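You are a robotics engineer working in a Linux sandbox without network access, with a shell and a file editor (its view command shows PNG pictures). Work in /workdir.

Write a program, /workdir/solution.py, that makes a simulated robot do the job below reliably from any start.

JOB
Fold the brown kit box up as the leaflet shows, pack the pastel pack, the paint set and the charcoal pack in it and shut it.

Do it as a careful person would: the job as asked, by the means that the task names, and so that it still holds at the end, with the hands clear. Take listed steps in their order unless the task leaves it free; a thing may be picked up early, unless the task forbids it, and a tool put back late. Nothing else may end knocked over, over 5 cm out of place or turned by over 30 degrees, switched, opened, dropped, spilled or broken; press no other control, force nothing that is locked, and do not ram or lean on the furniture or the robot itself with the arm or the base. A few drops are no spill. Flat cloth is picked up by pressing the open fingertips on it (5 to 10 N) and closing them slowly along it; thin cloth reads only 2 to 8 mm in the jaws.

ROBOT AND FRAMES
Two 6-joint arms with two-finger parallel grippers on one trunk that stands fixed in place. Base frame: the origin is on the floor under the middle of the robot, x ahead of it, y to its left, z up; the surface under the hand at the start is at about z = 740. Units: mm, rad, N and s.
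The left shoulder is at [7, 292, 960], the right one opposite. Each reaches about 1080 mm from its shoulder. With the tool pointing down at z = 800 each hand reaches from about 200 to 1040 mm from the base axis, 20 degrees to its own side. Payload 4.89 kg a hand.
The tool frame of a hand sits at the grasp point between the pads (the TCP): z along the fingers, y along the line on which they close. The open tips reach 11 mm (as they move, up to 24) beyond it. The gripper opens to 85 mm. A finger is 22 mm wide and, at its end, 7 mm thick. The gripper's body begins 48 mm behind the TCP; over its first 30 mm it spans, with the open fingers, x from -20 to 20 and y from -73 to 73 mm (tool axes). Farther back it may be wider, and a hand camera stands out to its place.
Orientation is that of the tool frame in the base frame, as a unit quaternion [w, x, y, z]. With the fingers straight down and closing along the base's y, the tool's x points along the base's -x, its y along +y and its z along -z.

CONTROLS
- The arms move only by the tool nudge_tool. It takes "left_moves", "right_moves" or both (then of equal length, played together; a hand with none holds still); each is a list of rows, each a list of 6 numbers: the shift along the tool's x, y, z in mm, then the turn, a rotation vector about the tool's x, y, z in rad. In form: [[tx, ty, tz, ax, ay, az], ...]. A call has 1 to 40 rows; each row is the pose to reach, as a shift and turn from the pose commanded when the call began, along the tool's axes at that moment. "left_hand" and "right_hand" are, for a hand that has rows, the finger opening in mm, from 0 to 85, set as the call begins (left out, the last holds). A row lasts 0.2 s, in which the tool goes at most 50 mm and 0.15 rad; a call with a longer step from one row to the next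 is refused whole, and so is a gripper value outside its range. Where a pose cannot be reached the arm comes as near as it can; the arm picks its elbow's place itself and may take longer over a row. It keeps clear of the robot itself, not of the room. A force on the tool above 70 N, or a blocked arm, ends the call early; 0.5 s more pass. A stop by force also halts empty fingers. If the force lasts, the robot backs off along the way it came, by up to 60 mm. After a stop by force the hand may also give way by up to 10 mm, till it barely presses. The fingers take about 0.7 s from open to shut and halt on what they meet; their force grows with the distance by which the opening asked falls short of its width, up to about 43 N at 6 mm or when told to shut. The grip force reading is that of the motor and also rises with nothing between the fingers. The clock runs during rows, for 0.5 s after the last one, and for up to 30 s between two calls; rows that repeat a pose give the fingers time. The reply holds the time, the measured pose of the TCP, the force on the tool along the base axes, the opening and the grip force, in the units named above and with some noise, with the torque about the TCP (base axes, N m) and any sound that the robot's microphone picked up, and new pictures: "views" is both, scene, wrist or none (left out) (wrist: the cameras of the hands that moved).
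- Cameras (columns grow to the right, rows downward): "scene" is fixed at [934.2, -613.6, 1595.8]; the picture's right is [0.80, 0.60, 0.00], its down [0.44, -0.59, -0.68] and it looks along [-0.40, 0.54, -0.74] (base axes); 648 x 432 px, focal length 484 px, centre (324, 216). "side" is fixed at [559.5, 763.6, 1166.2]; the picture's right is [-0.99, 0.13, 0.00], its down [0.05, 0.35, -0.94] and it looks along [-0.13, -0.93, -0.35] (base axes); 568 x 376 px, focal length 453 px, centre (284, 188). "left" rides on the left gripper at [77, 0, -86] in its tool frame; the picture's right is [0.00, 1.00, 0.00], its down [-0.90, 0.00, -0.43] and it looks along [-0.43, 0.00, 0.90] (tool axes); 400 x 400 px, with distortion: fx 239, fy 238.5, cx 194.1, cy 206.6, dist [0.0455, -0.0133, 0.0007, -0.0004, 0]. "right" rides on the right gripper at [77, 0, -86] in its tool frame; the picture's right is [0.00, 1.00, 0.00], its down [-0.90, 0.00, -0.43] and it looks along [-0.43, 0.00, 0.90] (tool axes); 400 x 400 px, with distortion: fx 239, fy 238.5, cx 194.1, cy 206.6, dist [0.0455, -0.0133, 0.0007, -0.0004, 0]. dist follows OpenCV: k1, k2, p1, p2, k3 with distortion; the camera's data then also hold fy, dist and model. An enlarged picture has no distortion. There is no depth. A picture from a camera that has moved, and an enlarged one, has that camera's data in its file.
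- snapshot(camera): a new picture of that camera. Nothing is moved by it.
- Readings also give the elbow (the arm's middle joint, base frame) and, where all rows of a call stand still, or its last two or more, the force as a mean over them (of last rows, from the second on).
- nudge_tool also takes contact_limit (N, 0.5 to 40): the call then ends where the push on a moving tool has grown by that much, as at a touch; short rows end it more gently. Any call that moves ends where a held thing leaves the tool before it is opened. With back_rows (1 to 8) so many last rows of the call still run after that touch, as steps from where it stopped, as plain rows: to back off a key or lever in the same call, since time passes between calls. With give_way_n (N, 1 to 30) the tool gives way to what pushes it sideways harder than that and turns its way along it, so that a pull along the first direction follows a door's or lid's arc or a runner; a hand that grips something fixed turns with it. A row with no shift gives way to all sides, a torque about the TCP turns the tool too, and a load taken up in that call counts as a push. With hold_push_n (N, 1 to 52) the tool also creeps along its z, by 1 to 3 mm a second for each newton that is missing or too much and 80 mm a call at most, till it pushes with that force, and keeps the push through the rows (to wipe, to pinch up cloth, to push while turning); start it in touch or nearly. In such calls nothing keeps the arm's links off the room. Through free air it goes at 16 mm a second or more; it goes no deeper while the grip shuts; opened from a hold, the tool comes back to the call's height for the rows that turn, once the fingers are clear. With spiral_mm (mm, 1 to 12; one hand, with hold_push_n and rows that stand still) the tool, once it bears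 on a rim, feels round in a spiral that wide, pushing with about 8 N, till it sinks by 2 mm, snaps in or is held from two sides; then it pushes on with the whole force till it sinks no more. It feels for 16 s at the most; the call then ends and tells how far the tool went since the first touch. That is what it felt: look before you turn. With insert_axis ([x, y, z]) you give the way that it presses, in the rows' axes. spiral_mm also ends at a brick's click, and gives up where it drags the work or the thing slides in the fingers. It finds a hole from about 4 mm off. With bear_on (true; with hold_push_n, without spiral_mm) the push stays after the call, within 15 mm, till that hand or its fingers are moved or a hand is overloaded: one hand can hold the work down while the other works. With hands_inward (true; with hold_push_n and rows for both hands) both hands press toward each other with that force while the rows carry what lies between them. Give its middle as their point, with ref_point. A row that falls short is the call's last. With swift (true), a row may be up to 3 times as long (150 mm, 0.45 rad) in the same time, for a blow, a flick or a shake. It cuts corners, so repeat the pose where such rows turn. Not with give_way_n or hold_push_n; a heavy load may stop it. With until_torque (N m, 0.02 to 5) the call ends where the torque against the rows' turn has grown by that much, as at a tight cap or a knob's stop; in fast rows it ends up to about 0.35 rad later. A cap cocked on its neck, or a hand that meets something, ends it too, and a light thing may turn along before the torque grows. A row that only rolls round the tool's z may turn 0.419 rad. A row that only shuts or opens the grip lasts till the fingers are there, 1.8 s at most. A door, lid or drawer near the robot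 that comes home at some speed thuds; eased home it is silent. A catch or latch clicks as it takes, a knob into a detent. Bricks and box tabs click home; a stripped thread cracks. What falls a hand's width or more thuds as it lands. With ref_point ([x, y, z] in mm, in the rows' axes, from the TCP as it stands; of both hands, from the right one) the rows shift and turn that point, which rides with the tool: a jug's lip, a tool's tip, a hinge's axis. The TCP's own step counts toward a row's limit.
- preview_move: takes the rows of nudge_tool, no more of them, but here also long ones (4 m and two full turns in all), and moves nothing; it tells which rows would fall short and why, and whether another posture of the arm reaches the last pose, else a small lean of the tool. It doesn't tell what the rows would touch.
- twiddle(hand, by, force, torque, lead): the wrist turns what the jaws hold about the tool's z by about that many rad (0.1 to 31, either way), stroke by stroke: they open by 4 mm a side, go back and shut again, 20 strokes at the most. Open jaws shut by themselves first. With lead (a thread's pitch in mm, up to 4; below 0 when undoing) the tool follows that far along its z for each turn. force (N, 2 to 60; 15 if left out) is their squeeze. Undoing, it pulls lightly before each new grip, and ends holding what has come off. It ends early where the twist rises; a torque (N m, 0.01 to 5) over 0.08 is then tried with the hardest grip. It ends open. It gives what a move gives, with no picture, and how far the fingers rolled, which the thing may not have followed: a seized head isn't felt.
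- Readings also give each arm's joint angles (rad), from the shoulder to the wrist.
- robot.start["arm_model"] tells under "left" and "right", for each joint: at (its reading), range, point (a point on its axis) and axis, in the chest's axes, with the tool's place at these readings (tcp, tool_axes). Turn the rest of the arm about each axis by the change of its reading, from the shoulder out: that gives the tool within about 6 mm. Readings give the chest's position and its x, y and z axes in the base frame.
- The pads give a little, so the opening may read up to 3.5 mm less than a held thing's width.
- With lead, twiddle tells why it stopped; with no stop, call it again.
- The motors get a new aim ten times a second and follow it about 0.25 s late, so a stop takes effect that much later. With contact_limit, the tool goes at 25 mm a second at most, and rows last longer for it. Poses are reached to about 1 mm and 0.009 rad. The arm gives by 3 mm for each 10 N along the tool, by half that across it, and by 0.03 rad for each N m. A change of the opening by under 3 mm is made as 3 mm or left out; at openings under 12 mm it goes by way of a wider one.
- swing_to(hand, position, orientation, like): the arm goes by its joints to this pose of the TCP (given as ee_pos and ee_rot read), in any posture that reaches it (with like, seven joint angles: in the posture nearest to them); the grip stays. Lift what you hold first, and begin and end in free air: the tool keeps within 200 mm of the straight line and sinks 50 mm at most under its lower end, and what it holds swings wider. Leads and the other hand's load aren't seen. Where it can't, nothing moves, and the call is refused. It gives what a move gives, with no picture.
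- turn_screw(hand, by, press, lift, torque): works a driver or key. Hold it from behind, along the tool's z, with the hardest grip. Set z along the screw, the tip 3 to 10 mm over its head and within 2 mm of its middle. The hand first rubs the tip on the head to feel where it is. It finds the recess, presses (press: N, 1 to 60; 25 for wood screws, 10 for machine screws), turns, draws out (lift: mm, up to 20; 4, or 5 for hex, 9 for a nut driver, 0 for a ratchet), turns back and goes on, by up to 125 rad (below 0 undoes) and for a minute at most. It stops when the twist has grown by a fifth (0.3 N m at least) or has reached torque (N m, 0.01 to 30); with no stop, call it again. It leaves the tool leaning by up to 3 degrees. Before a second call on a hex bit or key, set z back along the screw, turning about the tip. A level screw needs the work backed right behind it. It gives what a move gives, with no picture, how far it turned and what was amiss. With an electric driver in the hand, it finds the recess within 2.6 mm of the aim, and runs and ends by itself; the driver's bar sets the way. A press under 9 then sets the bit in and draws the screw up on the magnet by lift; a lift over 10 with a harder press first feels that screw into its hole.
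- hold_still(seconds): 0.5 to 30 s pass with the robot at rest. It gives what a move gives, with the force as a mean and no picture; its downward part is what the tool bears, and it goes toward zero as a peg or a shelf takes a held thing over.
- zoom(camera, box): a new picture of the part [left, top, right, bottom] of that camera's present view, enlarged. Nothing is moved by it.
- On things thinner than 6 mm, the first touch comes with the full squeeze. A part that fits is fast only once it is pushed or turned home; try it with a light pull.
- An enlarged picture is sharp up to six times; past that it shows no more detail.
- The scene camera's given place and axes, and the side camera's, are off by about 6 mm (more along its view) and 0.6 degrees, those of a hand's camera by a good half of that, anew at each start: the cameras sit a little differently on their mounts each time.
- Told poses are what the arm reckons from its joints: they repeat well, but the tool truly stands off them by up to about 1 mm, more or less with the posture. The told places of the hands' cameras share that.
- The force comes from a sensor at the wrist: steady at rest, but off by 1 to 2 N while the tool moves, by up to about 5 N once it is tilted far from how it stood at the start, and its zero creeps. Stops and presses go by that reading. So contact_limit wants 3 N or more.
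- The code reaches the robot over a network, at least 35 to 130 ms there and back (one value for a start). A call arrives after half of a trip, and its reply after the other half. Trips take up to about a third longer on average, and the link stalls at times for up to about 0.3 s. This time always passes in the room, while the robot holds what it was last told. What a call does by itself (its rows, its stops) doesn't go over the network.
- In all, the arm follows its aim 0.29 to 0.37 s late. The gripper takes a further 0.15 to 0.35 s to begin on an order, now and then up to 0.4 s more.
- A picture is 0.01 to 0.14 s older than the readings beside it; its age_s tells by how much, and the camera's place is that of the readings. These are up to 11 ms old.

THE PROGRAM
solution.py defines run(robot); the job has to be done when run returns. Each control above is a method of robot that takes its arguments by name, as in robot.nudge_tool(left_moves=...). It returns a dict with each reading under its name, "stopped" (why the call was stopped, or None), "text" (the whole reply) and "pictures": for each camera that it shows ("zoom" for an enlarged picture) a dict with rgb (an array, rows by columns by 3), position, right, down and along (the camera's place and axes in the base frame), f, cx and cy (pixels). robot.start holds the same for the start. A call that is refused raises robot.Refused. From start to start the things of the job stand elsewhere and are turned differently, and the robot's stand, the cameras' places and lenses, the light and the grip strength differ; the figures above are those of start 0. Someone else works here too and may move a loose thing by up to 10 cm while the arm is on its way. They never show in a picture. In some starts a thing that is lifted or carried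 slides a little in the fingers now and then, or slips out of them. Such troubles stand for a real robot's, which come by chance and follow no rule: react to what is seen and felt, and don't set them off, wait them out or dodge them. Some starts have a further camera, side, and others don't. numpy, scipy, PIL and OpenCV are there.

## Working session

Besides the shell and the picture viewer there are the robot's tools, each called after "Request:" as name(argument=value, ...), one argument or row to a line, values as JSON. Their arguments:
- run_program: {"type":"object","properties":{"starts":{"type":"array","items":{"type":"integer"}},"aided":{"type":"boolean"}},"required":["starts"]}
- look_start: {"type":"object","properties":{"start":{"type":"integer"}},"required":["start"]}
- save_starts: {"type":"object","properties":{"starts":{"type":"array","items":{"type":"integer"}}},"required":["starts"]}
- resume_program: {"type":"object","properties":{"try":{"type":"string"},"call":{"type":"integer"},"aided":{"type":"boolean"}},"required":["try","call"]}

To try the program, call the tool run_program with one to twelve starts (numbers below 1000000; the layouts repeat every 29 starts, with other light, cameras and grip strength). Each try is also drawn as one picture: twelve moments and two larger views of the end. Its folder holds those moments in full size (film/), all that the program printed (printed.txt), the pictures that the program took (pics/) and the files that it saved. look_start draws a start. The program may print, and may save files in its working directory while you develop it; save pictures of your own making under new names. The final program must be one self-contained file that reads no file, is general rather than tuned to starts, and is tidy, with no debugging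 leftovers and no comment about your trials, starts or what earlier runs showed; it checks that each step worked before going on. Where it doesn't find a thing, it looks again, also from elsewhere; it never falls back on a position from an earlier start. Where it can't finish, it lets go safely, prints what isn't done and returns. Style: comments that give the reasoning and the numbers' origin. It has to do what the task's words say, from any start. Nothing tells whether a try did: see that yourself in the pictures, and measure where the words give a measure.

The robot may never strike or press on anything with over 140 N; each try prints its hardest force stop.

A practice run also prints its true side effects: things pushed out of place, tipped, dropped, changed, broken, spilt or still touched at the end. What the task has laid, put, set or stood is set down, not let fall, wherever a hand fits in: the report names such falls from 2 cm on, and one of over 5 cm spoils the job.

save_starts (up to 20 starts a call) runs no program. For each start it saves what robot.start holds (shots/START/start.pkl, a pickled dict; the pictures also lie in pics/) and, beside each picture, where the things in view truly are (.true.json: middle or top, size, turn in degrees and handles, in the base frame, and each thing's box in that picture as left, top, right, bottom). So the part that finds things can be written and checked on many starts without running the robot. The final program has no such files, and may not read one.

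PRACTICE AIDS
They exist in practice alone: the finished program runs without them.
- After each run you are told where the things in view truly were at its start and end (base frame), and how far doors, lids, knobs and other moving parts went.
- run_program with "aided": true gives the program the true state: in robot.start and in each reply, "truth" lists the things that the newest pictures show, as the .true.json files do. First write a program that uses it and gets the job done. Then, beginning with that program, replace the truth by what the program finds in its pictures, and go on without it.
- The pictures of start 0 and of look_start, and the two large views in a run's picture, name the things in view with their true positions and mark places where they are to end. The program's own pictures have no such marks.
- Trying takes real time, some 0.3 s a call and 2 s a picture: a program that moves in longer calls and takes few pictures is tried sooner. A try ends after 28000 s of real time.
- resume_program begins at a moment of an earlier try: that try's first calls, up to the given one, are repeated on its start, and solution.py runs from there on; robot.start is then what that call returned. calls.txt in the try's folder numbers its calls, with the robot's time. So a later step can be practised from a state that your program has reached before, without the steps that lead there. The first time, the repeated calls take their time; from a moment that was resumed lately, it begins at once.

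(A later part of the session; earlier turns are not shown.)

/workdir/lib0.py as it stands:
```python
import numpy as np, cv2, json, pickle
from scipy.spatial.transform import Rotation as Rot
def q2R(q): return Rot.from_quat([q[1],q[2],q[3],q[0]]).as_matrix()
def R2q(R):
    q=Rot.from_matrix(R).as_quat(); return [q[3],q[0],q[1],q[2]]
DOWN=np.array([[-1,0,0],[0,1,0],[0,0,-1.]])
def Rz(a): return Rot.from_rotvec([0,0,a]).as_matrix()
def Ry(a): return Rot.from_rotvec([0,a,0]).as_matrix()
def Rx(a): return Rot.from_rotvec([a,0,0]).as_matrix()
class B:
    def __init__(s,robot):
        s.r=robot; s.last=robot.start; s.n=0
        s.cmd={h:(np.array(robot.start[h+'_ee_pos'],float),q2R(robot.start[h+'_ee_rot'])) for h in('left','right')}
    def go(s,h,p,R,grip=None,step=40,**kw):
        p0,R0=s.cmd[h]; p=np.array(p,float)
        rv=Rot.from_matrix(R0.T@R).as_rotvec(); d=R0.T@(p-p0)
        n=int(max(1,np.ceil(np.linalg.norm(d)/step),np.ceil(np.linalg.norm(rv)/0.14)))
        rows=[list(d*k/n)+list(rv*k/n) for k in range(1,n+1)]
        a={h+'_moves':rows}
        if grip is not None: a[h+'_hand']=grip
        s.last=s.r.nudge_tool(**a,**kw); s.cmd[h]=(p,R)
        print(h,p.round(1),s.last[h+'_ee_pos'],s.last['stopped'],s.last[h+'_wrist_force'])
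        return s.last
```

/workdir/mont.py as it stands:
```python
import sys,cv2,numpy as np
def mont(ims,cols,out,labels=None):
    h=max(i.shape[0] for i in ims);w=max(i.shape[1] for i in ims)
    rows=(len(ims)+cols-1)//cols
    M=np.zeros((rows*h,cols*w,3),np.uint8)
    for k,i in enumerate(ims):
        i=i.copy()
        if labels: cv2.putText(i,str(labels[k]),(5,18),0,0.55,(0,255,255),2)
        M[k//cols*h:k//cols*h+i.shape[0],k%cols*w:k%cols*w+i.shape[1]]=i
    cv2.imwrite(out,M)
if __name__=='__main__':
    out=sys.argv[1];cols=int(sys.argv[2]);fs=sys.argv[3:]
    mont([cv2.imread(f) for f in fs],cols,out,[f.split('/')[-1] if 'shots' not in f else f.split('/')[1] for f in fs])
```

Request:
run_program(
  starts=[5],
  aided=true,
)

```text
start 5: the program ran to its end; ended at 7 s after 11 calls; force stops 0; side effects: none; picture: runs/003_start5/film.png
truly, at the start (base frame, mm): brown kit box middle [457.0, -26.0, 741.0], turned -90.0 degrees; pastel pack middle [366.0, 190.0, 749.0], turned -136.0 degrees; brown kit box inside top [458.0, -26.0, 742.0], turned -90.0 degrees; paint set middle [394.0, -314.0, 748.0], turned -43.0 degrees; charcoal pack middle [509.0, -335.0, 748.0], turned 11.0 degrees; brown kit box left lid wing middle [639.0, 77.0, 741.0], turned to 0.0 degrees (shut 90.0, open 0.0); leaflet middle [854.0, -24.0, 873.0], turned -95.0 degrees; brown kit box lid middle [636.0, -26.0, 741.0], turned to -0.0 degrees (shut 90.0, open 0.0); brown kit box lid flap middle [719.0, -26.0, 741.0], turned to -0.0 degrees (shut 90.0, open 0.0); brown kit box left back ear middle [548.0, 86.0, 741.0], turned to 0.0 degrees (shut 90.0, open 0.0); brown kit box back wall middle [548.0, -26.0, 741.0], turned to -0.0 degrees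 (shut 90.0, open 0.0); brown kit box right back ear middle [547.0, -138.0, 741.0], turned to 0.0 degrees (shut 90.0, open 0.0); brown kit box right lid wing middle [639.0, -128.0, 741.0], turned to 0.0 degrees (shut 90.0, open 0.0); brown kit box right side middle [457.0, -138.0, 741.0], turned to -0.0 degrees (shut 90.0, open 0.0); brown kit box left side middle [457.0, 87.0, 741.0], turned to -0.0 degrees (shut 90.0, open 0.0); brown kit box right front ear middle [365.0, -138.0, 741.0], turned to -0.0 degrees (shut 90.0, open 0.0)
truly, at the end (base frame, mm): brown kit box middle [457.0, -26.0, 741.0], turned -90.0 degrees; pastel pack middle [366.0, 190.0, 749.0], turned -136.0 degrees; brown kit box inside top [458.0, -26.0, 742.0], turned -90.0 degrees; paint set middle [394.0, -314.0, 748.0], turned -43.0 degrees; charcoal pack middle [509.0, -335.0, 748.0], turned 11.0 degrees; brown kit box back wall middle [548.0, -26.0, 741.0], turned to -0.0 degrees (shut 90.0, open 0.0); brown kit box lid middle [636.0, -26.0, 741.0], turned to -0.0 degrees (shut 90.0, open 0.0); brown kit box left back ear middle [548.0, 86.0, 741.0], turned to 0.0 degrees (shut 90.0, open 0.0); brown kit box right back ear middle [547.0, -138.0, 741.0], turned to 0.0 degrees (shut 90.0, open 0.0); brown kit box left lid wing middle [639.0, 77.0, 741.0], turned to 0.0 degrees (shut 90.0, open 0.0); brown kit box right lid wing middle [639.0, -128.0, 741.0], turned to 0.0 degrees (shut 90.0, open 0.0); brown kit box left side middle [457.0, 87.0, 741.0], turned to -0.0 degrees (shut 90.0, open 0.0); brown kit box right side middle [457.0, -138.0, 741.0], turned to -0.0 degrees (shut 90.0, open 0.0); brown kit box lid flap middle [719.0, -26.0, 741.0], turned to -0.0 degrees (shut 90.0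, open 0.0); leaflet middle [854.0, -24.0, 873.0], turned -95.0 degrees; brown kit box front wall middle [366.0, -26.0, 741.0], turned to -0.0 degrees (shut 90.0, open 0.0)
truly, parts that move: brown kit box left lid wing turns from 90 (shut) to 0 (open) degrees: 0 at the start, 0 to 0 on the way, 0 at the end; brown kit box lid turns from 90 (shut) to 0 (open) degrees: -0 at the start, -0 to -0 on the way, -0 at the end; brown kit box lid flap turns from 90 (shut) to 0 (open) degrees: -0 at the start, -0 to -0 on the way, -0 at the end; brown kit box left back ear turns from 90 (shut) to 0 (open) degrees: 0 at the start, 0 to 0 on the way, 0 at the end; brown kit box back wall turns from 90 (shut) to 0 (open) degrees: -0 at the start, -0 to -0 on the way, -0 at the end; brown kit box right back ear turns from 90 (shut) to 0 (open) degrees: 0 at the start, 0 to 0 on the way, 0 at the end; brown kit box right lid wing turns from 90 (shut) to 0 (open) degrees: 0 at the start, 0 to 0 on the way, 0 at the end; brown kit box right side turns from 90 (shut) to 0 (open) degrees: -0 at the start, -0 to -0 on the way, -0 at the end
right [ 500. -450. 1080.] [499.6, -450.2, 1080.1] None [0.2, 0.2, -0.2]
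left [ 640.  -24. 1020.] [640.3, -24.1, 1019.8] None [-0.7, 0.8, 0.0]
left [ 560.  -24. 1060.] [559.4, -24.1, 1060.9] None [0.6, 0.2, 0.4]
1.02 times; it has an f, cx and cy of its own
{'position': array([ 525.7,  -24.1, 1170.9]), 'right': array([-7.e-04,  1.e+00, -4.e-04]), 'down': array([1.0e+00, 7.0e-04, 9.3e-03]), 'along': array([ 9.3e-03, -4.0e-04, -1.0e+00]), 'f': 244.4, 'cx': 194.0, 'cy': 206.6, 'age_s': 0.04} (400, 400, 3)
```

```bash
cd /workdir; ls runs/003_start5 runs/003_start5/pics; cat runs/003_start5/calls.txt; python3 mont.py v/a.png 3 runs/003_start5/pics/*zoom*.png
```

```text
runs/003_start5:
calls.txt
film
film.png
pics
printed.txt
solution.py

runs/003_start5/pics:
000_left.json
000_left.png
000_right.json
000_right.png
000_scene.json
000_scene.png
000_side.json
000_side.png
002_left.json
002_left.png
002_scene.json
002_scene.png
003_zoom.json
003_zoom.png
004_zoom.json
004_zoom.png
005_zoom.json
005_zoom.png
006_zoom.json
006_zoom.png
007_zoom.json
007_zoom.png
008_zoom.json
008_zoom.png
009_zoom.json
009_zoom.png
010_left.json
010_left.png
010_scene.json
010_scene.png
011_zoom.json
011_zoom.png
1 1.6 s nudge_tool
2 3.1 s nudge_tool
3 3.3 s zoom
4 3.5 s zoom
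5 3.7 s zoom
6 3.8 s zoom
7 3.9 s zoom
8 4.0 s zoom
9 4.2 s zoom
10 6.5 s nudge_tool
11 6.7 s zoom
```

View /workdir/v/a.png

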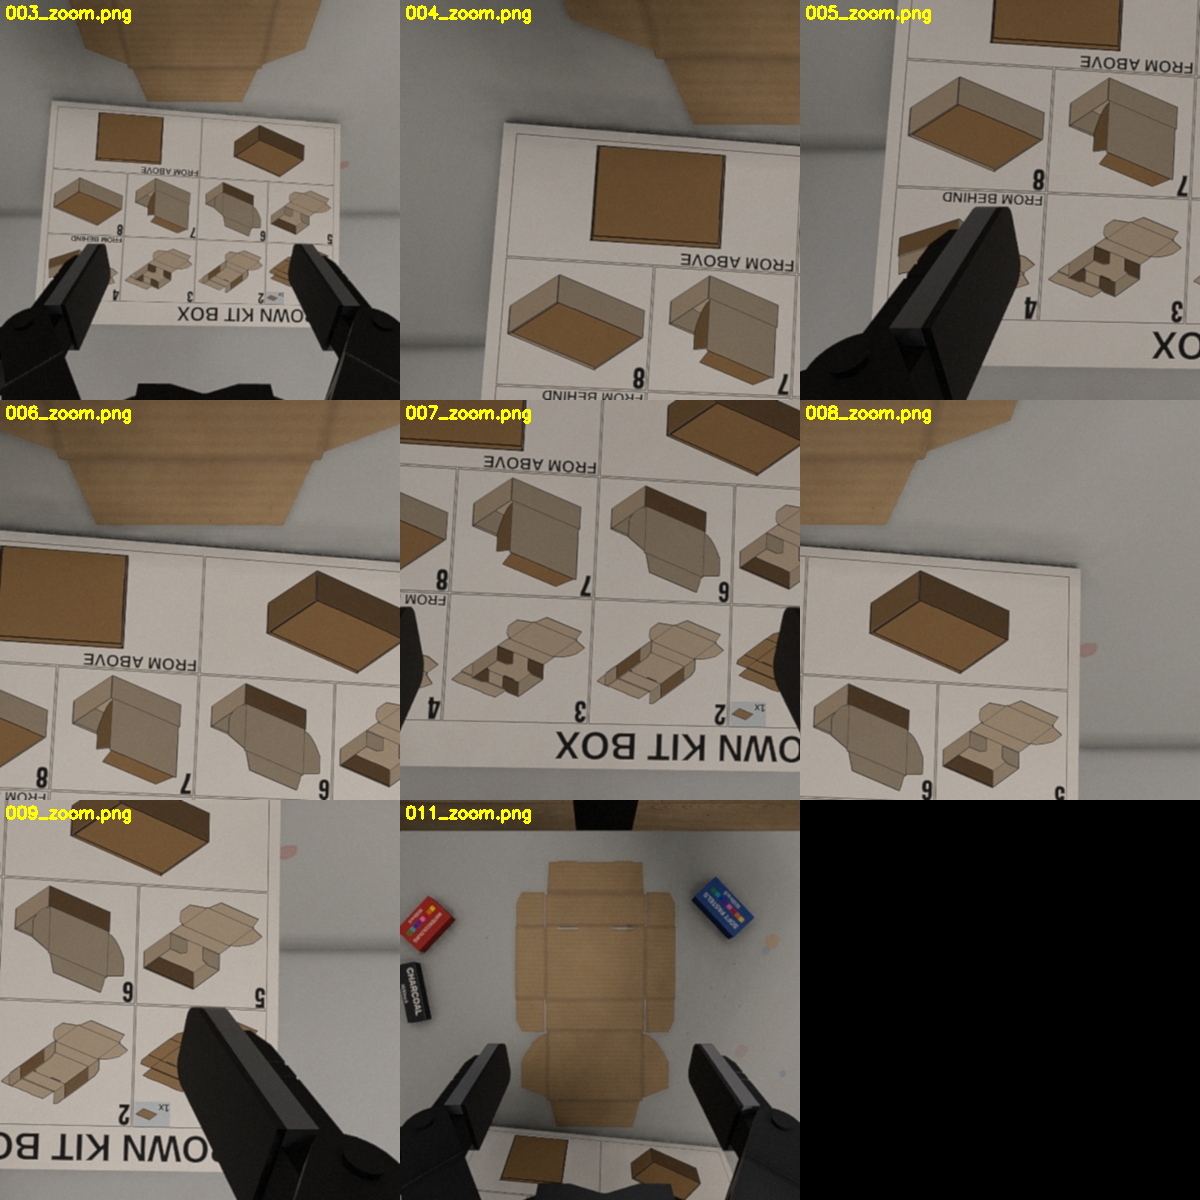

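```bash
cd /workdir; cat lib0.py > solution.py; cat >> solution.py <<'E'
def proj(p,X):
    d=np.array(X)-p['position']; z=d@p['along']
    return np.array([p['cx']+p['f']*(d@p['right'])/z,p['cy']+p['f']*(d@p['down'])/z])
def run(robot):
    b=B(robot)
    b.go('right',[500,-450,1080],DOWN)
    b.go('left',[620,-24,1090],Ry(-0.85)@DOWN,views='both')
    for y in range(4):
      for x in range(4):
        robot.zoom(camera='left',box=[45+x*70,90+y*50,45+x*70+90,90+y*50+90]) if y in (1,2,3) else None
    b.go('left',[560,-24,1060],Ry(0.44)@DOWN,views='both')
    for y in range(4):
      for x in range(2):
        robot.zoom(camera='left',box=[105+x*85,50+y*68,105+x*85+95,50+y*68+95])
E
```

```text
(no output)
```

Request:
run_program(
  starts=[5],
  aided=true,
)

```text
start 5: the program ran to its end; ended at 9 s after 23 calls; force stops 0; side effects: none; picture: runs/004_start5/film.png
truly, at the start (base frame, mm): brown kit box middle [457.0, -26.0, 741.0], turned -90.0 degrees; pastel pack middle [366.0, 190.0, 749.0], turned -136.0 degrees; brown kit box inside top [458.0, -26.0, 742.0], turned -90.0 degrees; paint set middle [394.0, -314.0, 748.0], turned -43.0 degrees; charcoal pack middle [509.0, -335.0, 748.0], turned 11.0 degrees; brown kit box left lid wing middle [639.0, 77.0, 741.0], turned to 0.0 degrees (shut 90.0, open 0.0); leaflet middle [854.0, -24.0, 873.0], turned -95.0 degrees; brown kit box lid middle [636.0, -26.0, 741.0], turned to -0.0 degrees (shut 90.0, open 0.0); brown kit box lid flap middle [719.0, -26.0, 741.0], turned to -0.0 degrees (shut 90.0, open 0.0); brown kit box left back ear middle [548.0, 86.0, 741.0], turned to 0.0 degrees (shut 90.0, open 0.0); brown kit box back wall middle [548.0, -26.0, 741.0], turned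 to -0.0 degrees (shut 90.0, open 0.0); brown kit box right back ear middle [547.0, -138.0, 741.0], turned to 0.0 degrees (shut 90.0, open 0.0); brown kit box right lid wing middle [639.0, -128.0, 741.0], turned to 0.0 degrees (shut 90.0, open 0.0); brown kit box right side middle [457.0, -138.0, 741.0], turned to -0.0 degrees (shut 90.0, open 0.0); brown kit box left side middle [457.0, 87.0, 741.0], turned to -0.0 degrees (shut 90.0, open 0.0); brown kit box right front ear middle [365.0, -138.0, 741.0], turned to -0.0 degrees (shut 90.0, open 0.0)
truly, at the end (base frame, mm): brown kit box middle [457.0, -26.0, 741.0], turned -90.0 degrees; pastel pack middle [366.0, 190.0, 749.0], turned -136.0 degrees; brown kit box inside top [458.0, -26.0, 742.0], turned -90.0 degrees; paint set middle [394.0, -314.0, 748.0], turned -43.0 degrees; charcoal pack middle [509.0, -335.0, 748.0], turned 11.0 degrees; brown kit box back wall middle [548.0, -26.0, 741.0], turned to -0.0 degrees (shut 90.0, open 0.0); brown kit box lid middle [636.0, -26.0, 741.0], turned to -0.0 degrees (shut 90.0, open 0.0); brown kit box left back ear middle [548.0, 86.0, 741.0], turned to 0.0 degrees (shut 90.0, open 0.0); brown kit box right back ear middle [547.0, -138.0, 741.0], turned to 0.0 degrees (shut 90.0, open 0.0); brown kit box left lid wing middle [639.0, 77.0, 741.0], turned to 0.0 degrees (shut 90.0, open 0.0); brown kit box right lid wing middle [639.0, -128.0, 741.0], turned to 0.0 degrees (shut 90.0, open 0.0); brown kit box left side middle [457.0, 87.0, 741.0], turned to -0.0 degrees (shut 90.0, open 0.0); brown kit box right side middle [457.0, -138.0, 741.0], turned to -0.0 degrees (shut 90.0, open 0.0); brown kit box lid flap middle [719.0, -26.0, 741.0], turned to -0.0 degrees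 (shut 90.0, open 0.0); leaflet middle [854.0, -24.0, 873.0], turned -95.0 degrees; brown kit box front wall middle [366.0, -26.0, 741.0], turned to -0.0 degrees (shut 90.0, open 0.0)
truly, parts that move: brown kit box left lid wing turns from 90 (shut) to 0 (open) degrees: 0 at the start, 0 to 0 on the way, 0 at the end; brown kit box lid turns from 90 (shut) to 0 (open) degrees: -0 at the start, -0 to -0 on the way, -0 at the end; brown kit box lid flap turns from 90 (shut) to 0 (open) degrees: -0 at the start, -0 to -0 on the way, -0 at the end; brown kit box left back ear turns from 90 (shut) to 0 (open) degrees: 0 at the start, 0 to 0 on the way, 0 at the end; brown kit box back wall turns from 90 (shut) to 0 (open) degrees: -0 at the start, -0 to -0 on the way, -0 at the end; brown kit box right back ear turns from 90 (shut) to 0 (open) degrees: 0 at the start, 0 to 0 on the way, 0 at the end; brown kit box right lid wing turns from 90 (shut) to 0 (open) degrees: 0 at the start, 0 to 0 on the way, 0 at the end; brown kit box right side turns from 90 (shut) to 0 (open) degrees: -0 at the start, -0 to -0 on the way, -0 at the end
right [ 500. -450. 1080.] [499.7, -450.2, 1080.1] None [0.3, 0.0, -0.1]
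left [ 620.  -24. 1090.] [619.8, -24.3, 1089.9] None [-1.1, 2.2, 0.6]
left [ 560.  -24. 1060.] [560.0, -24.2, 1060.8] None [0.8, 0.2, 0.4]
```

```bash
cd /workdir; python3 - <<'E'
import cv2,glob
from mont import mont
fs=sorted(glob.glob('runs/004_start5/pics/*zoom.png'))
ims=[cv2.imread(f)[::-1,::-1] for f in fs[:12]][::-1]
mont(ims,4,'v/a.png')
mont([cv2.imread(f) for f in fs[12:]],4,'v/b.png')
E
```

```text
(no output)
```

View /workdir/v/a.png

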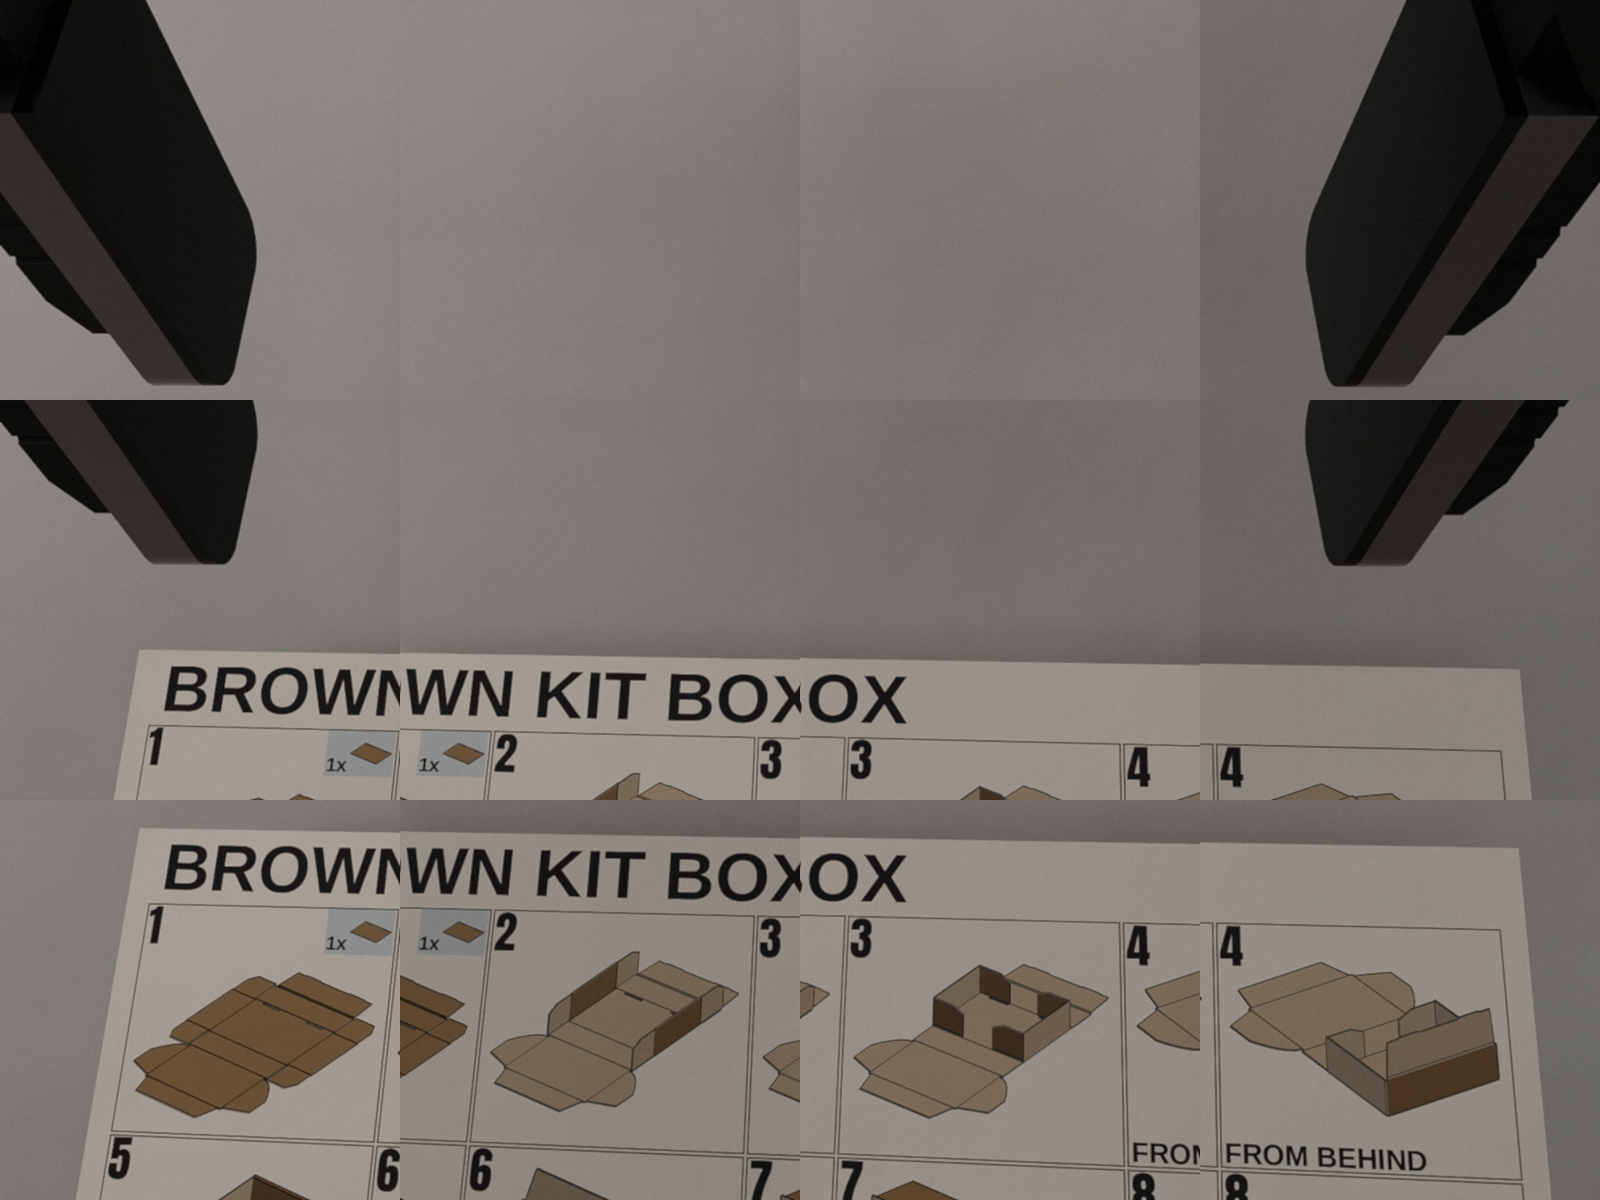

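View /workdir/v/b.png

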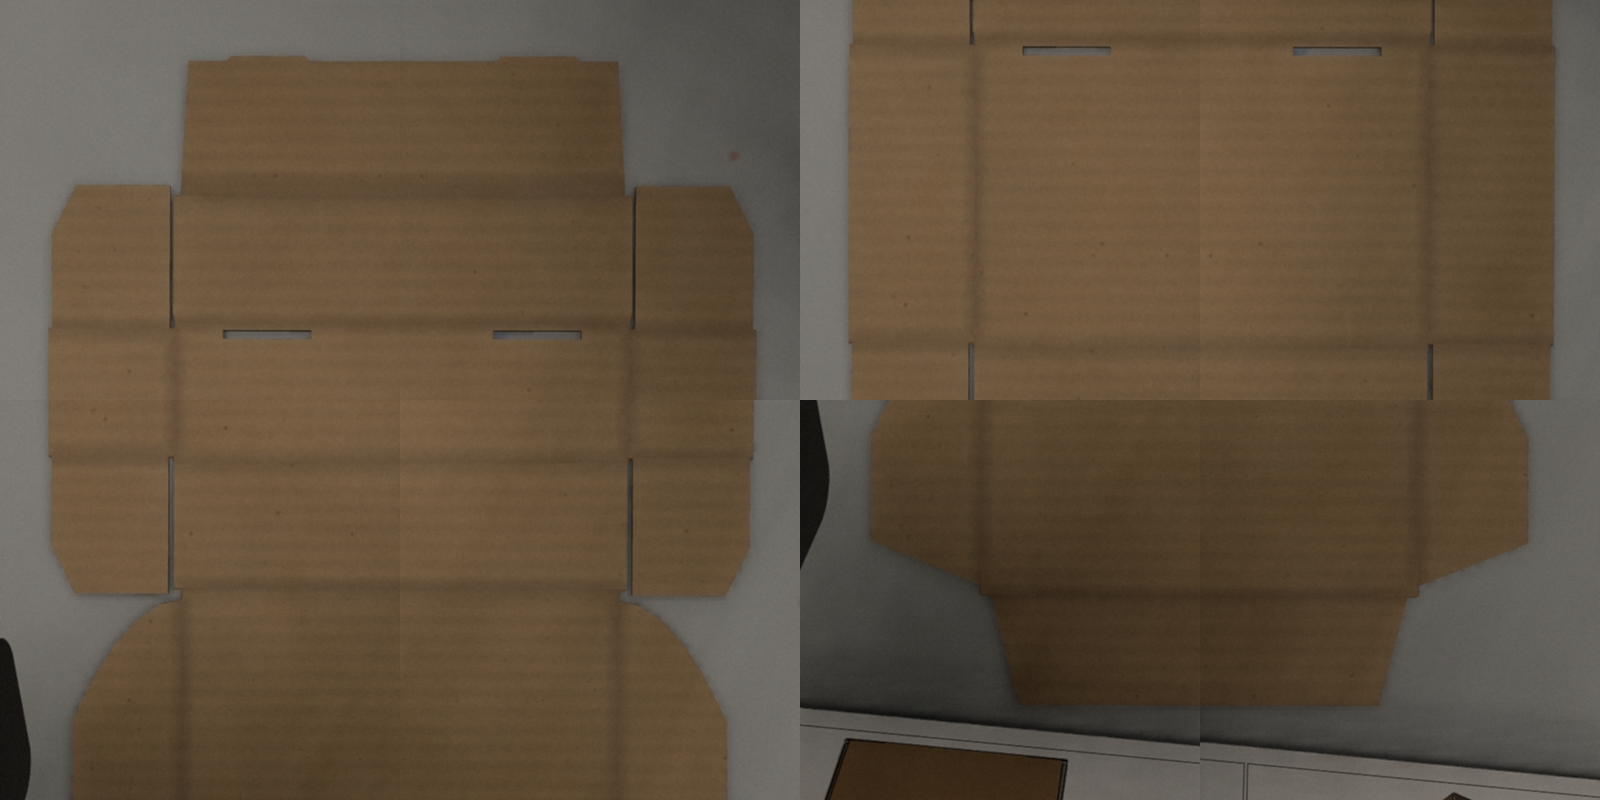

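```bash
cd /workdir; python3 - <<'E'
import json,pickle,numpy as np,collections
D=collections.defaultdict(list)
for s in range(29):
    T={}
    for c in ['scene','left','right','side']:
        for t in json.load(open(f'shots/{s}/pics/000_{c}.true.json'))['things']: T[t['name']]=t
    b=T['brown kit box']; a=np.radians(b['yaw']+90); R=np.array([[np.cos(a),-np.sin(a),0],[np.sin(a),np.cos(a),0],[0,0,1]])
    c=np.array(b['centre'])
    for n,t in T.items():
        if 'pivot' in t:
            D[n,'pivot'].append(R.T@(np.array(t['pivot'])-c)); D[n,'centre'].append(R.T@(np.array(t['centre'])-c))
            if 'handles' in t: D[n,'h'].append(R.T@(np.array(t['handles'][0])-c))
            D[n,'now'].append([t['now']])
for k,v in sorted(D.items()): print(k,np.mean(v,0).round(1),np.std(v,0).round(1),len(v))
E
cat > ortho.py <<'E'
import cv2,json,numpy as np,glob,sys
def load(f):
    p=json.load(open(f.replace('.png','.json'))); p={k:(np.array(v) if isinstance(v,list) else v) for k,v in p.items()}
    p['rgb']=cv2.imread(f)[:,:,::-1].copy(); return p
def proj(p,X):
    d=np.asarray(X,float)-p['position']; z=d@p['along']; x=d@p['right']/z; y=d@p['down']/z
    if 'dist' in p:
        k1,k2,p1,p2,k3=p['dist']; r2=x*x+y*y; s=1+k1*r2+k2*r2*r2+k3*r2**3
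        x,y=x*s+2*p1*x*y+p2*(r2+2*x*x),y*s+p1*(r2+2*y*y)+2*p2*x*y
    return np.stack([p['cx']+p['f']*x,p['cy']+p.get('fy',p['f'])*y],-1)
E
python3 - <<'E'
import sys; sys.path.insert(0,'/workdir')
from ortho import *
fs=sorted(glob.glob('/workdir/runs/004_start5/pics/*zoom.png'))[12:]
S=3
u=np.arange(-220,310,1/S); v=np.arange(-160,160,1/S)
U,V=np.meshgrid(u,v[::-1])
X=np.stack([457+U,-26+V,0*U+742],-1)
acc=np.zeros(U.shape+(3,));w=np.zeros(U.shape)
for f in fs:
    p=load(f);q=(proj(p,X)-0.5).astype(np.float32)
    im=cv2.remap(p['rgb'],q[...,0],q[...,1],cv2.INTER_LINEAR)
    m=np.clip(np.minimum(np.minimum(q[...,0],399-q[...,0]),np.minimum(q[...,1],399-q[...,1])),0,20)
    acc+=im*m[...,None];w+=m
im=(acc/np.maximum(w,1e-6)[...,None]*1.5).clip(0,255).astype(np.uint8)[:,:,::-1].copy()
cv2.imwrite('/workdir/v/blank_raw.png',im)
for k in range(-200,301,20):
    x=int((k+220)*S); cv2.line(im,(x,0),(x,8),(0,255,255)); cv2.putText(im,str(k),(x-12,22),0,0.4,(0,255,255))
for k in range(-140,141,20):
    y=int((160-k)*S); cv2.line(im,(0,y),(8,y),(0,255,255)); cv2.putText(im,str(k),(10,y+4),0,0.4,(0,255,255))
cv2.imwrite('/workdir/v/a.png',im)
E
```

```text
('brown kit box back wall', 'centre') [91.2  0.   0. ] [0.4 0.7 0. ] 29
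('brown kit box back wall', 'now') [0.] [0.] 29
('brown kit box back wall', 'pivot') [64.6 -0.1  0. ] [0.5 0.5 0. ] 29
('brown kit box front wall', 'centre') [-91.1  -0.3   0. ] [0.3 0.5 0. ] 12
('brown kit box front wall', 'now') [0.] [0.] 12
('brown kit box front wall', 'pivot') [-64.7  -0.2   0. ] [0.5 0.4 0. ] 12
('brown kit box inner wall', 'centre') [-148.7   -1.2    0. ] [0.2 0.4 0. ] 3
('brown kit box inner wall', 'h') [-167.3   -0.9    0. ] [0.2 0.6 0. ] 3
('brown kit box inner wall', 'now') [0.] [0.] 3
('brown kit box inner wall', 'pivot') [-122.4   -0.7    0. ] [0.1 0.6 0. ] 3
('brown kit box left back ear', 'centre') [ 90.4 112.2   0. ] [0.7 0.6 0. ] 29
('brown kit box left back ear', 'h') [112.  101.6   0. ] [0.7 0.8 0. ] 29
('brown kit box left back ear', 'now') [0.] [0.] 29
('brown kit box left back ear', 'pivot') [ 62.2 113.    0. ] [0.6 0.5 0. ] 29
('brown kit box left front ear', 'centre') [-91.7 112.    0. ] [0.6 0.5 0. ] 20
('brown kit box left front ear', 'h') [-114.5  101.3    0. ] [0.5 0.5 0. ] 20
('brown kit box left front ear', 'now') [-0.] [0.] 20
('brown kit box left front ear', 'pivot') [-62.5 112.7   0. ] [0.5 0.5 0. ] 20
('brown kit box left lid wing', 'centre') [182.  102.6   0. ] [0.6 1.  0. ] 28
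('brown kit box left lid wing', 'h') [195.1 120.6   0. ] [0.7 1.1 0. ] 28
('brown kit box left lid wing', 'now') [0.] [0.] 28
('brown kit box left lid wing', 'pivot') [179.   82.7   0. ] [0.6 1.  0. ] 28
('brown kit box left side', 'centre') [-1.000e-01  1.126e+02  0.000e+00] [0.7 0.4 0. ] 29
('brown kit box left side', 'now') [-0.] [0.] 29
('brown kit box left side', 'pivot') [-0.1 85.9  0. ] [0.6 0.4 0. ] 29
('brown kit box lid', 'centre') [1.787e+02 1.000e-01 0.000e+00] [0.4 1.  0. ] 28
('brown kit box lid', 'now') [0.] [0.] 28
('brown kit box lid', 'pivot') [117.6  -0.    0. ] [0.4 0.7 0. ] 28
('brown kit box lid flap', 'centre') [2.623e+02 2.000e-01 0.000e+00] [0.4 1.3 0. ] 27
('brown kit box lid flap', 'h') [2.776e+02 1.000e-01 0.000e+00] [0.4 1.4 0. ] 27
('brown kit box lid flap', 'now') [0.] [0.] 27
('brown kit box lid flap', 'pivot') [2.396e+02 2.000e-01 0.000e+00] [0.4 1.3 0. ] 27
('brown kit box right back ear', 'centre') [  90.6 -112.2    0. ] [0.7 0.6 0. ] 26
('brown kit box right back ear', 'h') [ 112.2 -108.     0. ] [0.7 0.7 0. ] 26
('brown kit box right back ear', 'now') [0.] [0.] 26
('brown kit box right back ear', 'pivot') [  62.4 -113.1    0. ] [0.6 0.5 0. ] 26
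('brown kit box right front ear', 'centre') [ -91.9 -112.6    0. ] [0.5 0.4 0. ] 8
('brown kit box right front ear', 'h') [-114.5 -108.     0. ] [0.6 0.7 0. ] 8
('brown kit box right front ear', 'now') [0.] [0.] 8
('brown kit box right front ear', 'pivot') [ -62.3 -113.1    0. ] [0.6 0.3 0. ] 8
('brown kit box right lid wing', 'centre') [ 182.1 -102.4    0. ] [0.7 1.1 0. ] 28
('brown kit box right lid wing', 'h') [ 195.2 -120.4    0. ] [0.7 1.2 0. ] 28
('brown kit box right lid wing', 'now') [-0.] [0.] 28
('brown kit box right lid wing', 'pivot') [179.2 -82.5   0. ] [0.7 1.  0. ] 28
('brown kit box right side', 'centre') [   0.  -112.6    0. ] [0.7 0.3 0. ] 21
('brown kit box right side', 'now') [0.] [0.] 21
('brown kit box right side', 'pivot') [ -0.  -86.1   0. ] [0.5 0.4 0. ] 21
('brown kit box wall top', 'centre') [-120.4   -0.7    0. ] [0.4 0.4 0. ] 3
('brown kit box wall top', 'now') [0.] [0.] 3
('brown kit box wall top', 'pivot') [-117.7   -0.7    0. ] [0.3 0.3 0. ] 3
```

View /workdir/v/a.png

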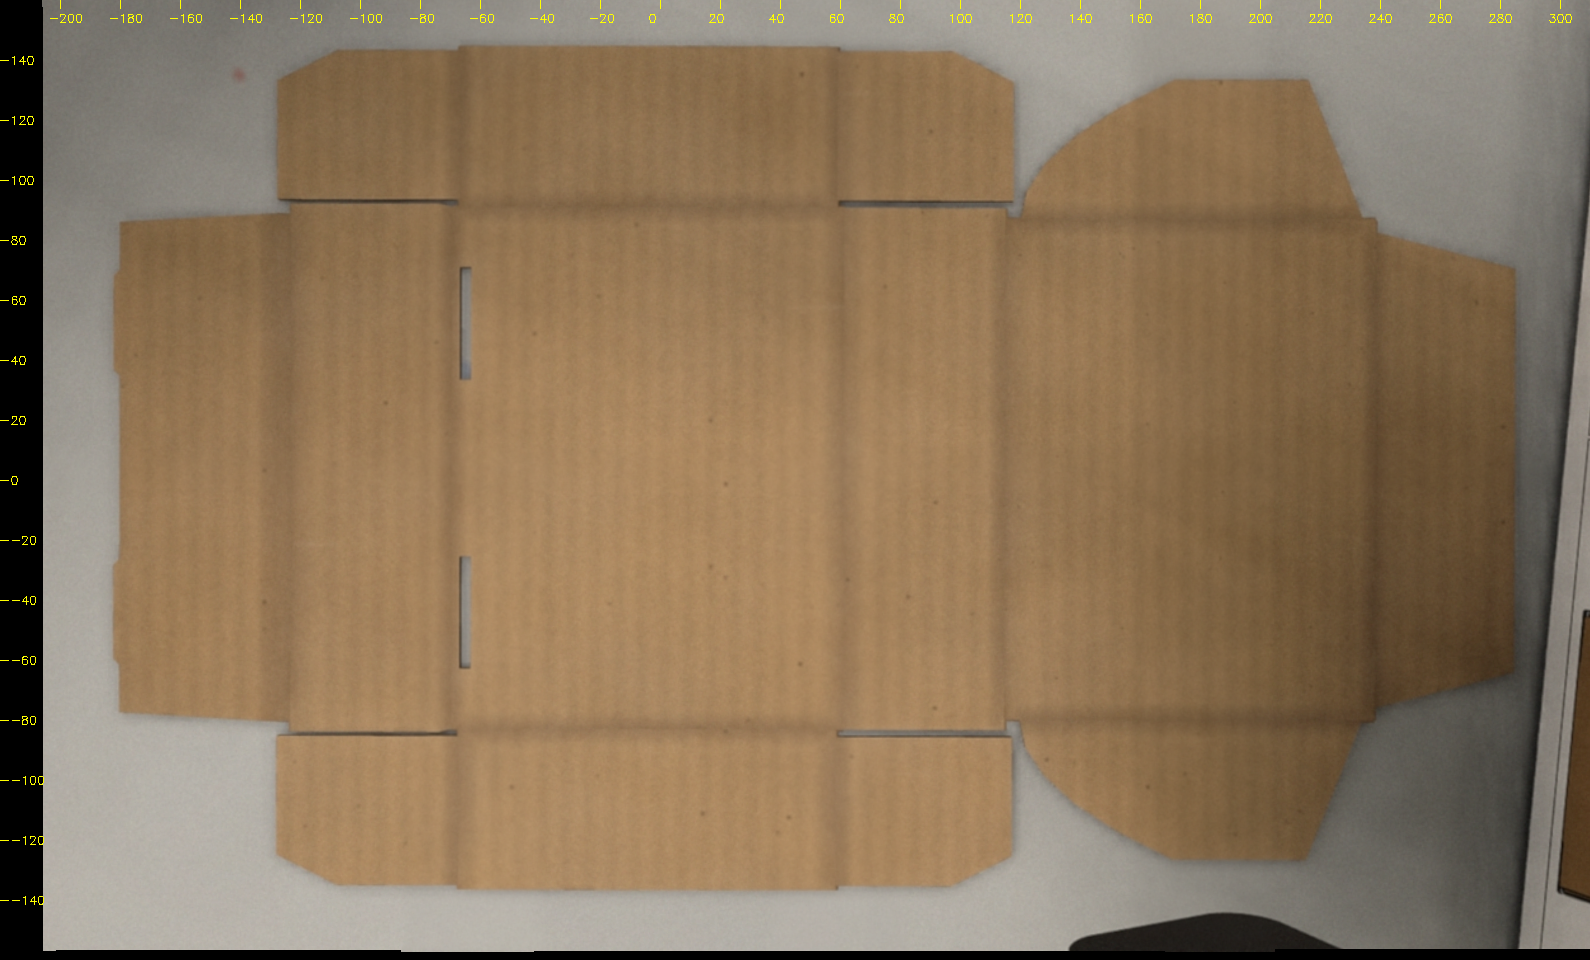

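```bash
cd /workdir; cat > lib1.py <<'E'
import numpy as np, cv2, json, pickle
from scipy.spatial.transform import Rotation as Rot
np.set_printoptions(precision=1,suppress=True,linewidth=160)
def q2R(q): return Rot.from_quat([q[1],q[2],q[3],q[0]]).as_matrix()
def R2q(R):
    q=Rot.from_matrix(R).as_quat(); return [q[3],q[0],q[1],q[2]]
DOWN=np.array([[-1,0,0],[0,1,0],[0,0,-1.]])
rad=np.radians
def Rz(a): return Rot.from_rotvec([0,0,rad(a)]).as_matrix()
def Ry(a): return Rot.from_rotvec([0,rad(a),0]).as_matrix()
def Rx(a): return Rot.from_rotvec([rad(a),0,0]).as_matrix()
H=('left','right')
class B:
    def __init__(s,robot):
        s.r=robot; s.last=robot.start; s.n=0
        s.cmd={h:s.meas(h) for h in H}
    def meas(s,h): return np.array(s.last[h+'_ee_pos'],float),q2R(s.last[h+'_ee_rot'])
    def F(s,h): return np.array(s.last[h+'_wrist_force'])
    def move(s,left=None,right=None,lg=None,rg=None,step=40,astep=0.14,quiet=False,**kw):
        W={h:w for h,w in zip(H,(left,right)) if w is not None}
        W={h:([w] if isinstance(w,tuple) else w) for h,w in W.items()}
        m=max(len(w) for w in W.values())
        P={h:[] for h in W}; prev={h:s.cmd[h] for h in W}
        for i in range(m):
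            n=1; seg={}
            for h,w in W.items():
                p,R=w[min(i,len(w)-1)]; p=np.array(p,float); p0,R0=prev[h]
                rv=Rot.from_matrix(R0.T@R).as_rotvec(); seg[h]=(p0,R0,p-p0,rv); prev[h]=(p,R)
                n=max(n,int(np.ceil(np.linalg.norm(p-p0)/step-1e-6)),int(np.ceil(np.linalg.norm(rv)/astep-1e-6)))
            for h,(p0,R0,d,rv) in seg.items():
                P[h]+=[(p0+d*k/n,R0@Rot.from_rotvec(rv*k/n).as_matrix()) for k in range(1,n+1)]
        N=len(next(iter(P.values())))
        views=kw.pop('views',None)
        for a in range(0,N,40):
            arg=dict(kw)
            if views and a+40>=N: arg['views']=views
            for h in P:
                p0,R0=s.cmd[h]
                arg[h+'_moves']=[[float(x) for x in list(R0.T@(p-p0))+list(Rot.from_matrix(R0.T@R).as_rotvec())] for p,R in P[h][a:a+40]]
                g=lg if h=='left' else rg
                if g is not None and a==0: arg[h+'_hand']=g
            s.last=s.r.nudge_tool(**arg); s.n+=1
            for h in P: s.cmd[h]=P[h][a:a+40][-1]
            if s.last['stopped']:
                for h in P: s.cmd[h]=s.meas(h)
                break
        if not quiet:
            print(f"#{s.n} t={s.last['time']}",*[f"{h[0]} cmd{prev[h][0]} err{s.meas(h)[0]-prev[h][0]} F{s.F(h)} g{s.last[h+'_finger_gap']}" for h in P],s.last['stopped'] or '', s.last.get('sound',''))
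        return s.last
    def ang(s,tag=''):
        T=s.last.get('truth')
        if T is None: print('no truth'); return
        T=T['things'] if isinstance(T,dict) else T
        short=lambda n:''.join(w[0] if w in('left','right','front','back') else w[:4] for w in n.split()[3:])
        print('   ',tag,' '.join(f"{short(t['name'])}={t['now']:.0f}" for t in T if 'now' in t and abs(t['now'])>0.5),[(t['centre'],t['yaw'],t['tilt']) for t in T if t['name']=='brown kit box'])
E
cat lib1.py > solution.py; cat >> solution.py <<'E'
def run(robot):
    b=B(robot); O=np.array([457,-26,740.])
    print(type(robot.start['truth']))
    RL=DOWN; RR=Rx(20)@DOWN
    def T(p,R,l=24): return (O+np.array(p,float)-R[:,2]*l,R)
    b.move(left=T([0,165,60],RL),right=T([0,-40,60],RR),lg=0,rg=0); b.ang()
    b.move(left=T([0,150,8],RL),right=T([0,-40,12],RR))
    r=b.move(right=T([0,-40,-10],RR),contact_limit=10,step=3); print(r['text'])
    r=b.move(left=T([0,150,-10],RL),contact_limit=4,step=2); print(r['text'])
    robot.hold_still(seconds=0.5)
    p,R=b.meas('left')
    b.move(left=(p+[0,0,0.8],R),views='both')
    p,R=b.cmd['left']
    r=b.move(left=(p+[0,-10,0],R),contact_limit=4,step=0.5); print(r['text'])
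    p,R=b.meas('left')
    for k in range(1,7):
        a=rad(k*5)
        b.move(left=(p+[0,-0.5-53*(1-np.cos(a)),53*np.sin(a)],R),step=2,views='both'); b.ang()
E
```

```text
(no output)
```

Request:
run_program(
  starts=[5],
  aided=true,
)

```text
start 5: the program ran to its end; ended at 22 s after 13 calls; force stops 0; side effects: kit box is still touched; picture: runs/005_start5/film.png
truly, at the start (base frame, mm): brown kit box middle [457.0, -26.0, 741.0], turned -90.0 degrees; pastel pack middle [366.0, 190.0, 749.0], turned -136.0 degrees; brown kit box inside top [458.0, -26.0, 742.0], turned -90.0 degrees; paint set middle [394.0, -314.0, 748.0], turned -43.0 degrees; charcoal pack middle [509.0, -335.0, 748.0], turned 11.0 degrees; brown kit box left lid wing middle [639.0, 77.0, 741.0], turned to 0.0 degrees (shut 90.0, open 0.0); leaflet middle [854.0, -24.0, 873.0], turned -95.0 degrees; brown kit box lid middle [636.0, -26.0, 741.0], turned to -0.0 degrees (shut 90.0, open 0.0); brown kit box lid flap middle [719.0, -26.0, 741.0], turned to -0.0 degrees (shut 90.0, open 0.0); brown kit box left back ear middle [548.0, 86.0, 741.0], turned to 0.0 degrees (shut 90.0, open 0.0); brown kit box back wall middle [548.0, -26.0, 741.0], turned to -0.0 degrees (shut 90.0, open 0.0); brown kit box right back ear middle [547.0, -138.0, 741.0], turned to 0.0 degrees (shut 90.0, open 0.0); brown kit box right lid wing middle [639.0, -128.0, 741.0], turned to 0.0 degrees (shut 90.0, open 0.0); brown kit box right side middle [457.0, -138.0, 741.0], turned to -0.0 degrees (shut 90.0, open 0.0); brown kit box left side middle [457.0, 87.0, 741.0], turned to -0.0 degrees (shut 90.0, open 0.0); brown kit box right front ear middle [365.0, -138.0, 741.0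], turned to -0.0 degrees (shut 90.0, open 0.0)
truly, at the end (base frame, mm): brown kit box middle [457.0, -26.0, 741.0], turned -90.0 degrees; pastel pack middle [366.0, 190.0, 749.0], turned -136.0 degrees; brown kit box inside top [458.0, -26.0, 742.0], turned -90.0 degrees; paint set middle [394.0, -314.0, 748.0], turned -43.0 degrees; charcoal pack middle [509.0, -335.0, 748.0], turned 11.0 degrees; brown kit box left side middle [457.0, 86.0, 741.0], turned to -0.0 degrees (shut 90.0, open 0.0); brown kit box right side middle [457.0, -139.0, 741.0], turned to 0.0 degrees (shut 90.0, open 0.0); brown kit box left back ear middle [547.0, 86.0, 741.0], turned to 0.0 degrees (shut 90.0, open 0.0); brown kit box back wall middle [548.0, -26.0, 741.0], turned to 0.0 degrees (shut 90.0, open 0.0); brown kit box front wall middle [366.0, -26.0, 741.0], turned to 0.0 degrees (shut 90.0, open 0.0); brown kit box left front ear middle [365.0, 86.0, 741.0], turned to 0.0 degrees (shut 90.0, open 0.0); brown kit box right back ear middle [547.0, -139.0, 741.0], turned to 0.0 degrees (shut 90.0, open 0.0); brown kit box right front ear middle [365.0, -139.0, 741.0], turned to 0.0 degrees (shut 90.0, open 0.0); brown kit box wall top middle [337.0, -26.0, 741.0], turned to -0.0 degrees (shut 90.0, open 0.0); brown kit box inner wall middle [308.0, -26.0, 741.0], turned to -0.0 degrees (shut 90.0, open 0.0); brown kit box lid middle [636.0, -26.0, 741.0], turned to -0.0 degrees (shut 90.0, open 0.0)
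truly, parts that move: brown kit box left lid wing turns from 90 (shut) to 0 (open) degrees: 0 at the start, 0 to 0 on the way, 0 at the end; brown kit box lid turns from 90 (shut) to 0 (open) degrees: -0 at the start, -0 to -0 on the way, -0 at the end; brown kit box lid flap turns from 90 (shut) to 0 (open) degrees: -0 at the start, -0 to -0 on the way, -0 at the end; brown kit box left back ear turns from 90 (shut) to 0 (open) degrees: 0 at the start, 0 to 0 on the way, 0 at the end; brown kit box back wall turns from 90 (shut) to 0 (open) degrees: -0 at the start, -0 to -0 on the way, 0 at the end; brown kit box right back ear turns from 90 (shut) to 0 (open) degrees: 0 at the start, 0 to 0 on the way, 0 at the end; brown kit box right lid wing turns from 90 (shut) to 0 (open) degrees: 0 at the start, 0 to 0 on the way, 0 at the end; brown kit box right side turns from 90 (shut) to 0 (open) degrees: -0 at the start, -0 to -0 on the way, 0 at the end
_wrist_force: [0.1, -0.3, 1.9]
right_wrist_torque: [0.04, 0.0, 0.02]
right_finger_gap: 0.0
right_grip_force: 35.4
right_joint angles: [0.3, 0.471, 0.0, 2.236, 2.813, 1.239, 0.318]
right_elbow: [242.1, -356.2, 1339.0]
left joints allow a turn about the tool's z of: [3.316, -2.618]
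chest position: [0.2, 0.1, 960.0]
chest axes: [[1.0, 0.0, 0.0], [0.0, 1.0, 0.0], [0.0, 0.0, 1.0]]
stopped in row 6 (left hand): the force on the tool changed by as much as was asked; the commanded pose now lies on the row's line, as far along as the tool got
#5 t=9.8 l cmd[457.  123.7 764.4] err[0.1 0.  0.1] F[0.4 0.  0.2] g0.0  
#6 t=13.9 l cmd[457.  113.7 764.4] err[0.2 2.8 1.2] F[0.2 0.  1.1] g0.0 stopped in row 17 (left hand): the force on the tool changed by as much as was asked; the commanded pose now lies on the row's line, as far along as the tool got 
time: 13.9
left_ee_pos: [457.2, 116.5, 765.6]
left_ee_rot: [0.0, 0.0, 1.0, -0.001]
left_wrist_force: [0.2, 0.0, 1.1]
left_wrist_torque: [-0.11, 0.05, 0.01]
left_finger_gap: 0.0
left_grip_force: 35.5
left_joint angles: [0.38, 0.44, 0.0, 2.164, 2.604, 1.569, 0.38]
left_elbow: [226.1, 346.2, 1344.1]
right_ee_pos: [457.5, -74.4, 765.9]
right_ee_rot: [0.0, 0.0, 0.985, 0.173]
right_wrist_force: [0.1, -0.6, 1.4]
right_wrist_torque: [0.04, 0.04, 0.03]
right_finger_gap: 0.0
right_grip_force: 35.0
right_joint angles: [0.3, 0.471, 0.0, 2.236, 2.812, 1.239, 0.318]
right_elbow: [242.1, -356.2, 1339.0]
left joints allow a turn about the tool's z of: [3.316, -2.618]
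chest position: [0.2, 0.1, 960.0]
chest axes: [[1.0, 0.0, 0.0], [0.0, 1.0, 0.0], [0.0, 0.0, 1.0]]
stopped in row 17 (left hand): the force on the tool changed by as much as was asked; the commanded pose now lies on the row's line, as far along as the tool got
#7 t=15.3 l cmd[457.2 115.8 770.2] err[ 0.4  0.1 -1.2] F[ 0.   0.2 -0.1] g0.0  
      [([457.0, -26.0, 741.0], -90.0, 0)]
#8 t=16.6 l cmd[457.2 115.2 774.8] err[ 0.2  0.8 -1.6] F[ 0.1  0.1 -0.4] g0.0  
      [([457.0, -26.0, 741.0], -90.0, 0)]
#9 t=18.0 l cmd[457.2 114.2 779.3] err[ 0.   0.1 -1.1] F[-0.1 -0.2  0.3] g0.0  
      [([457.0, -26.0, 741.0], -90.0, 0)]
#10 t=19.4 l cmd[457.2 112.8 783.7] err[ 0.4  0.5 -1.5] F[0.3 0.  0. ] g0.0  
      [([457.0, -26.0, 741.0], -90.0, 0)]
#11 t=20.8 l cmd[457.2 111.  788. ] err[ 0.5 -0.  -1.9] F[ 0.   0.1 -0.1] g0.0  
      [([457.0, -26.0, 741.0], -90.0, 0)]
#12 t=22.2 l cmd[457.2 108.9 792.1] err[ 0.3  0.3 -1.6] F[ 0.2  0.1 -0.4] g0.0  
      [([457.0, -26.0, 741.0], -90.0, 0)]
```

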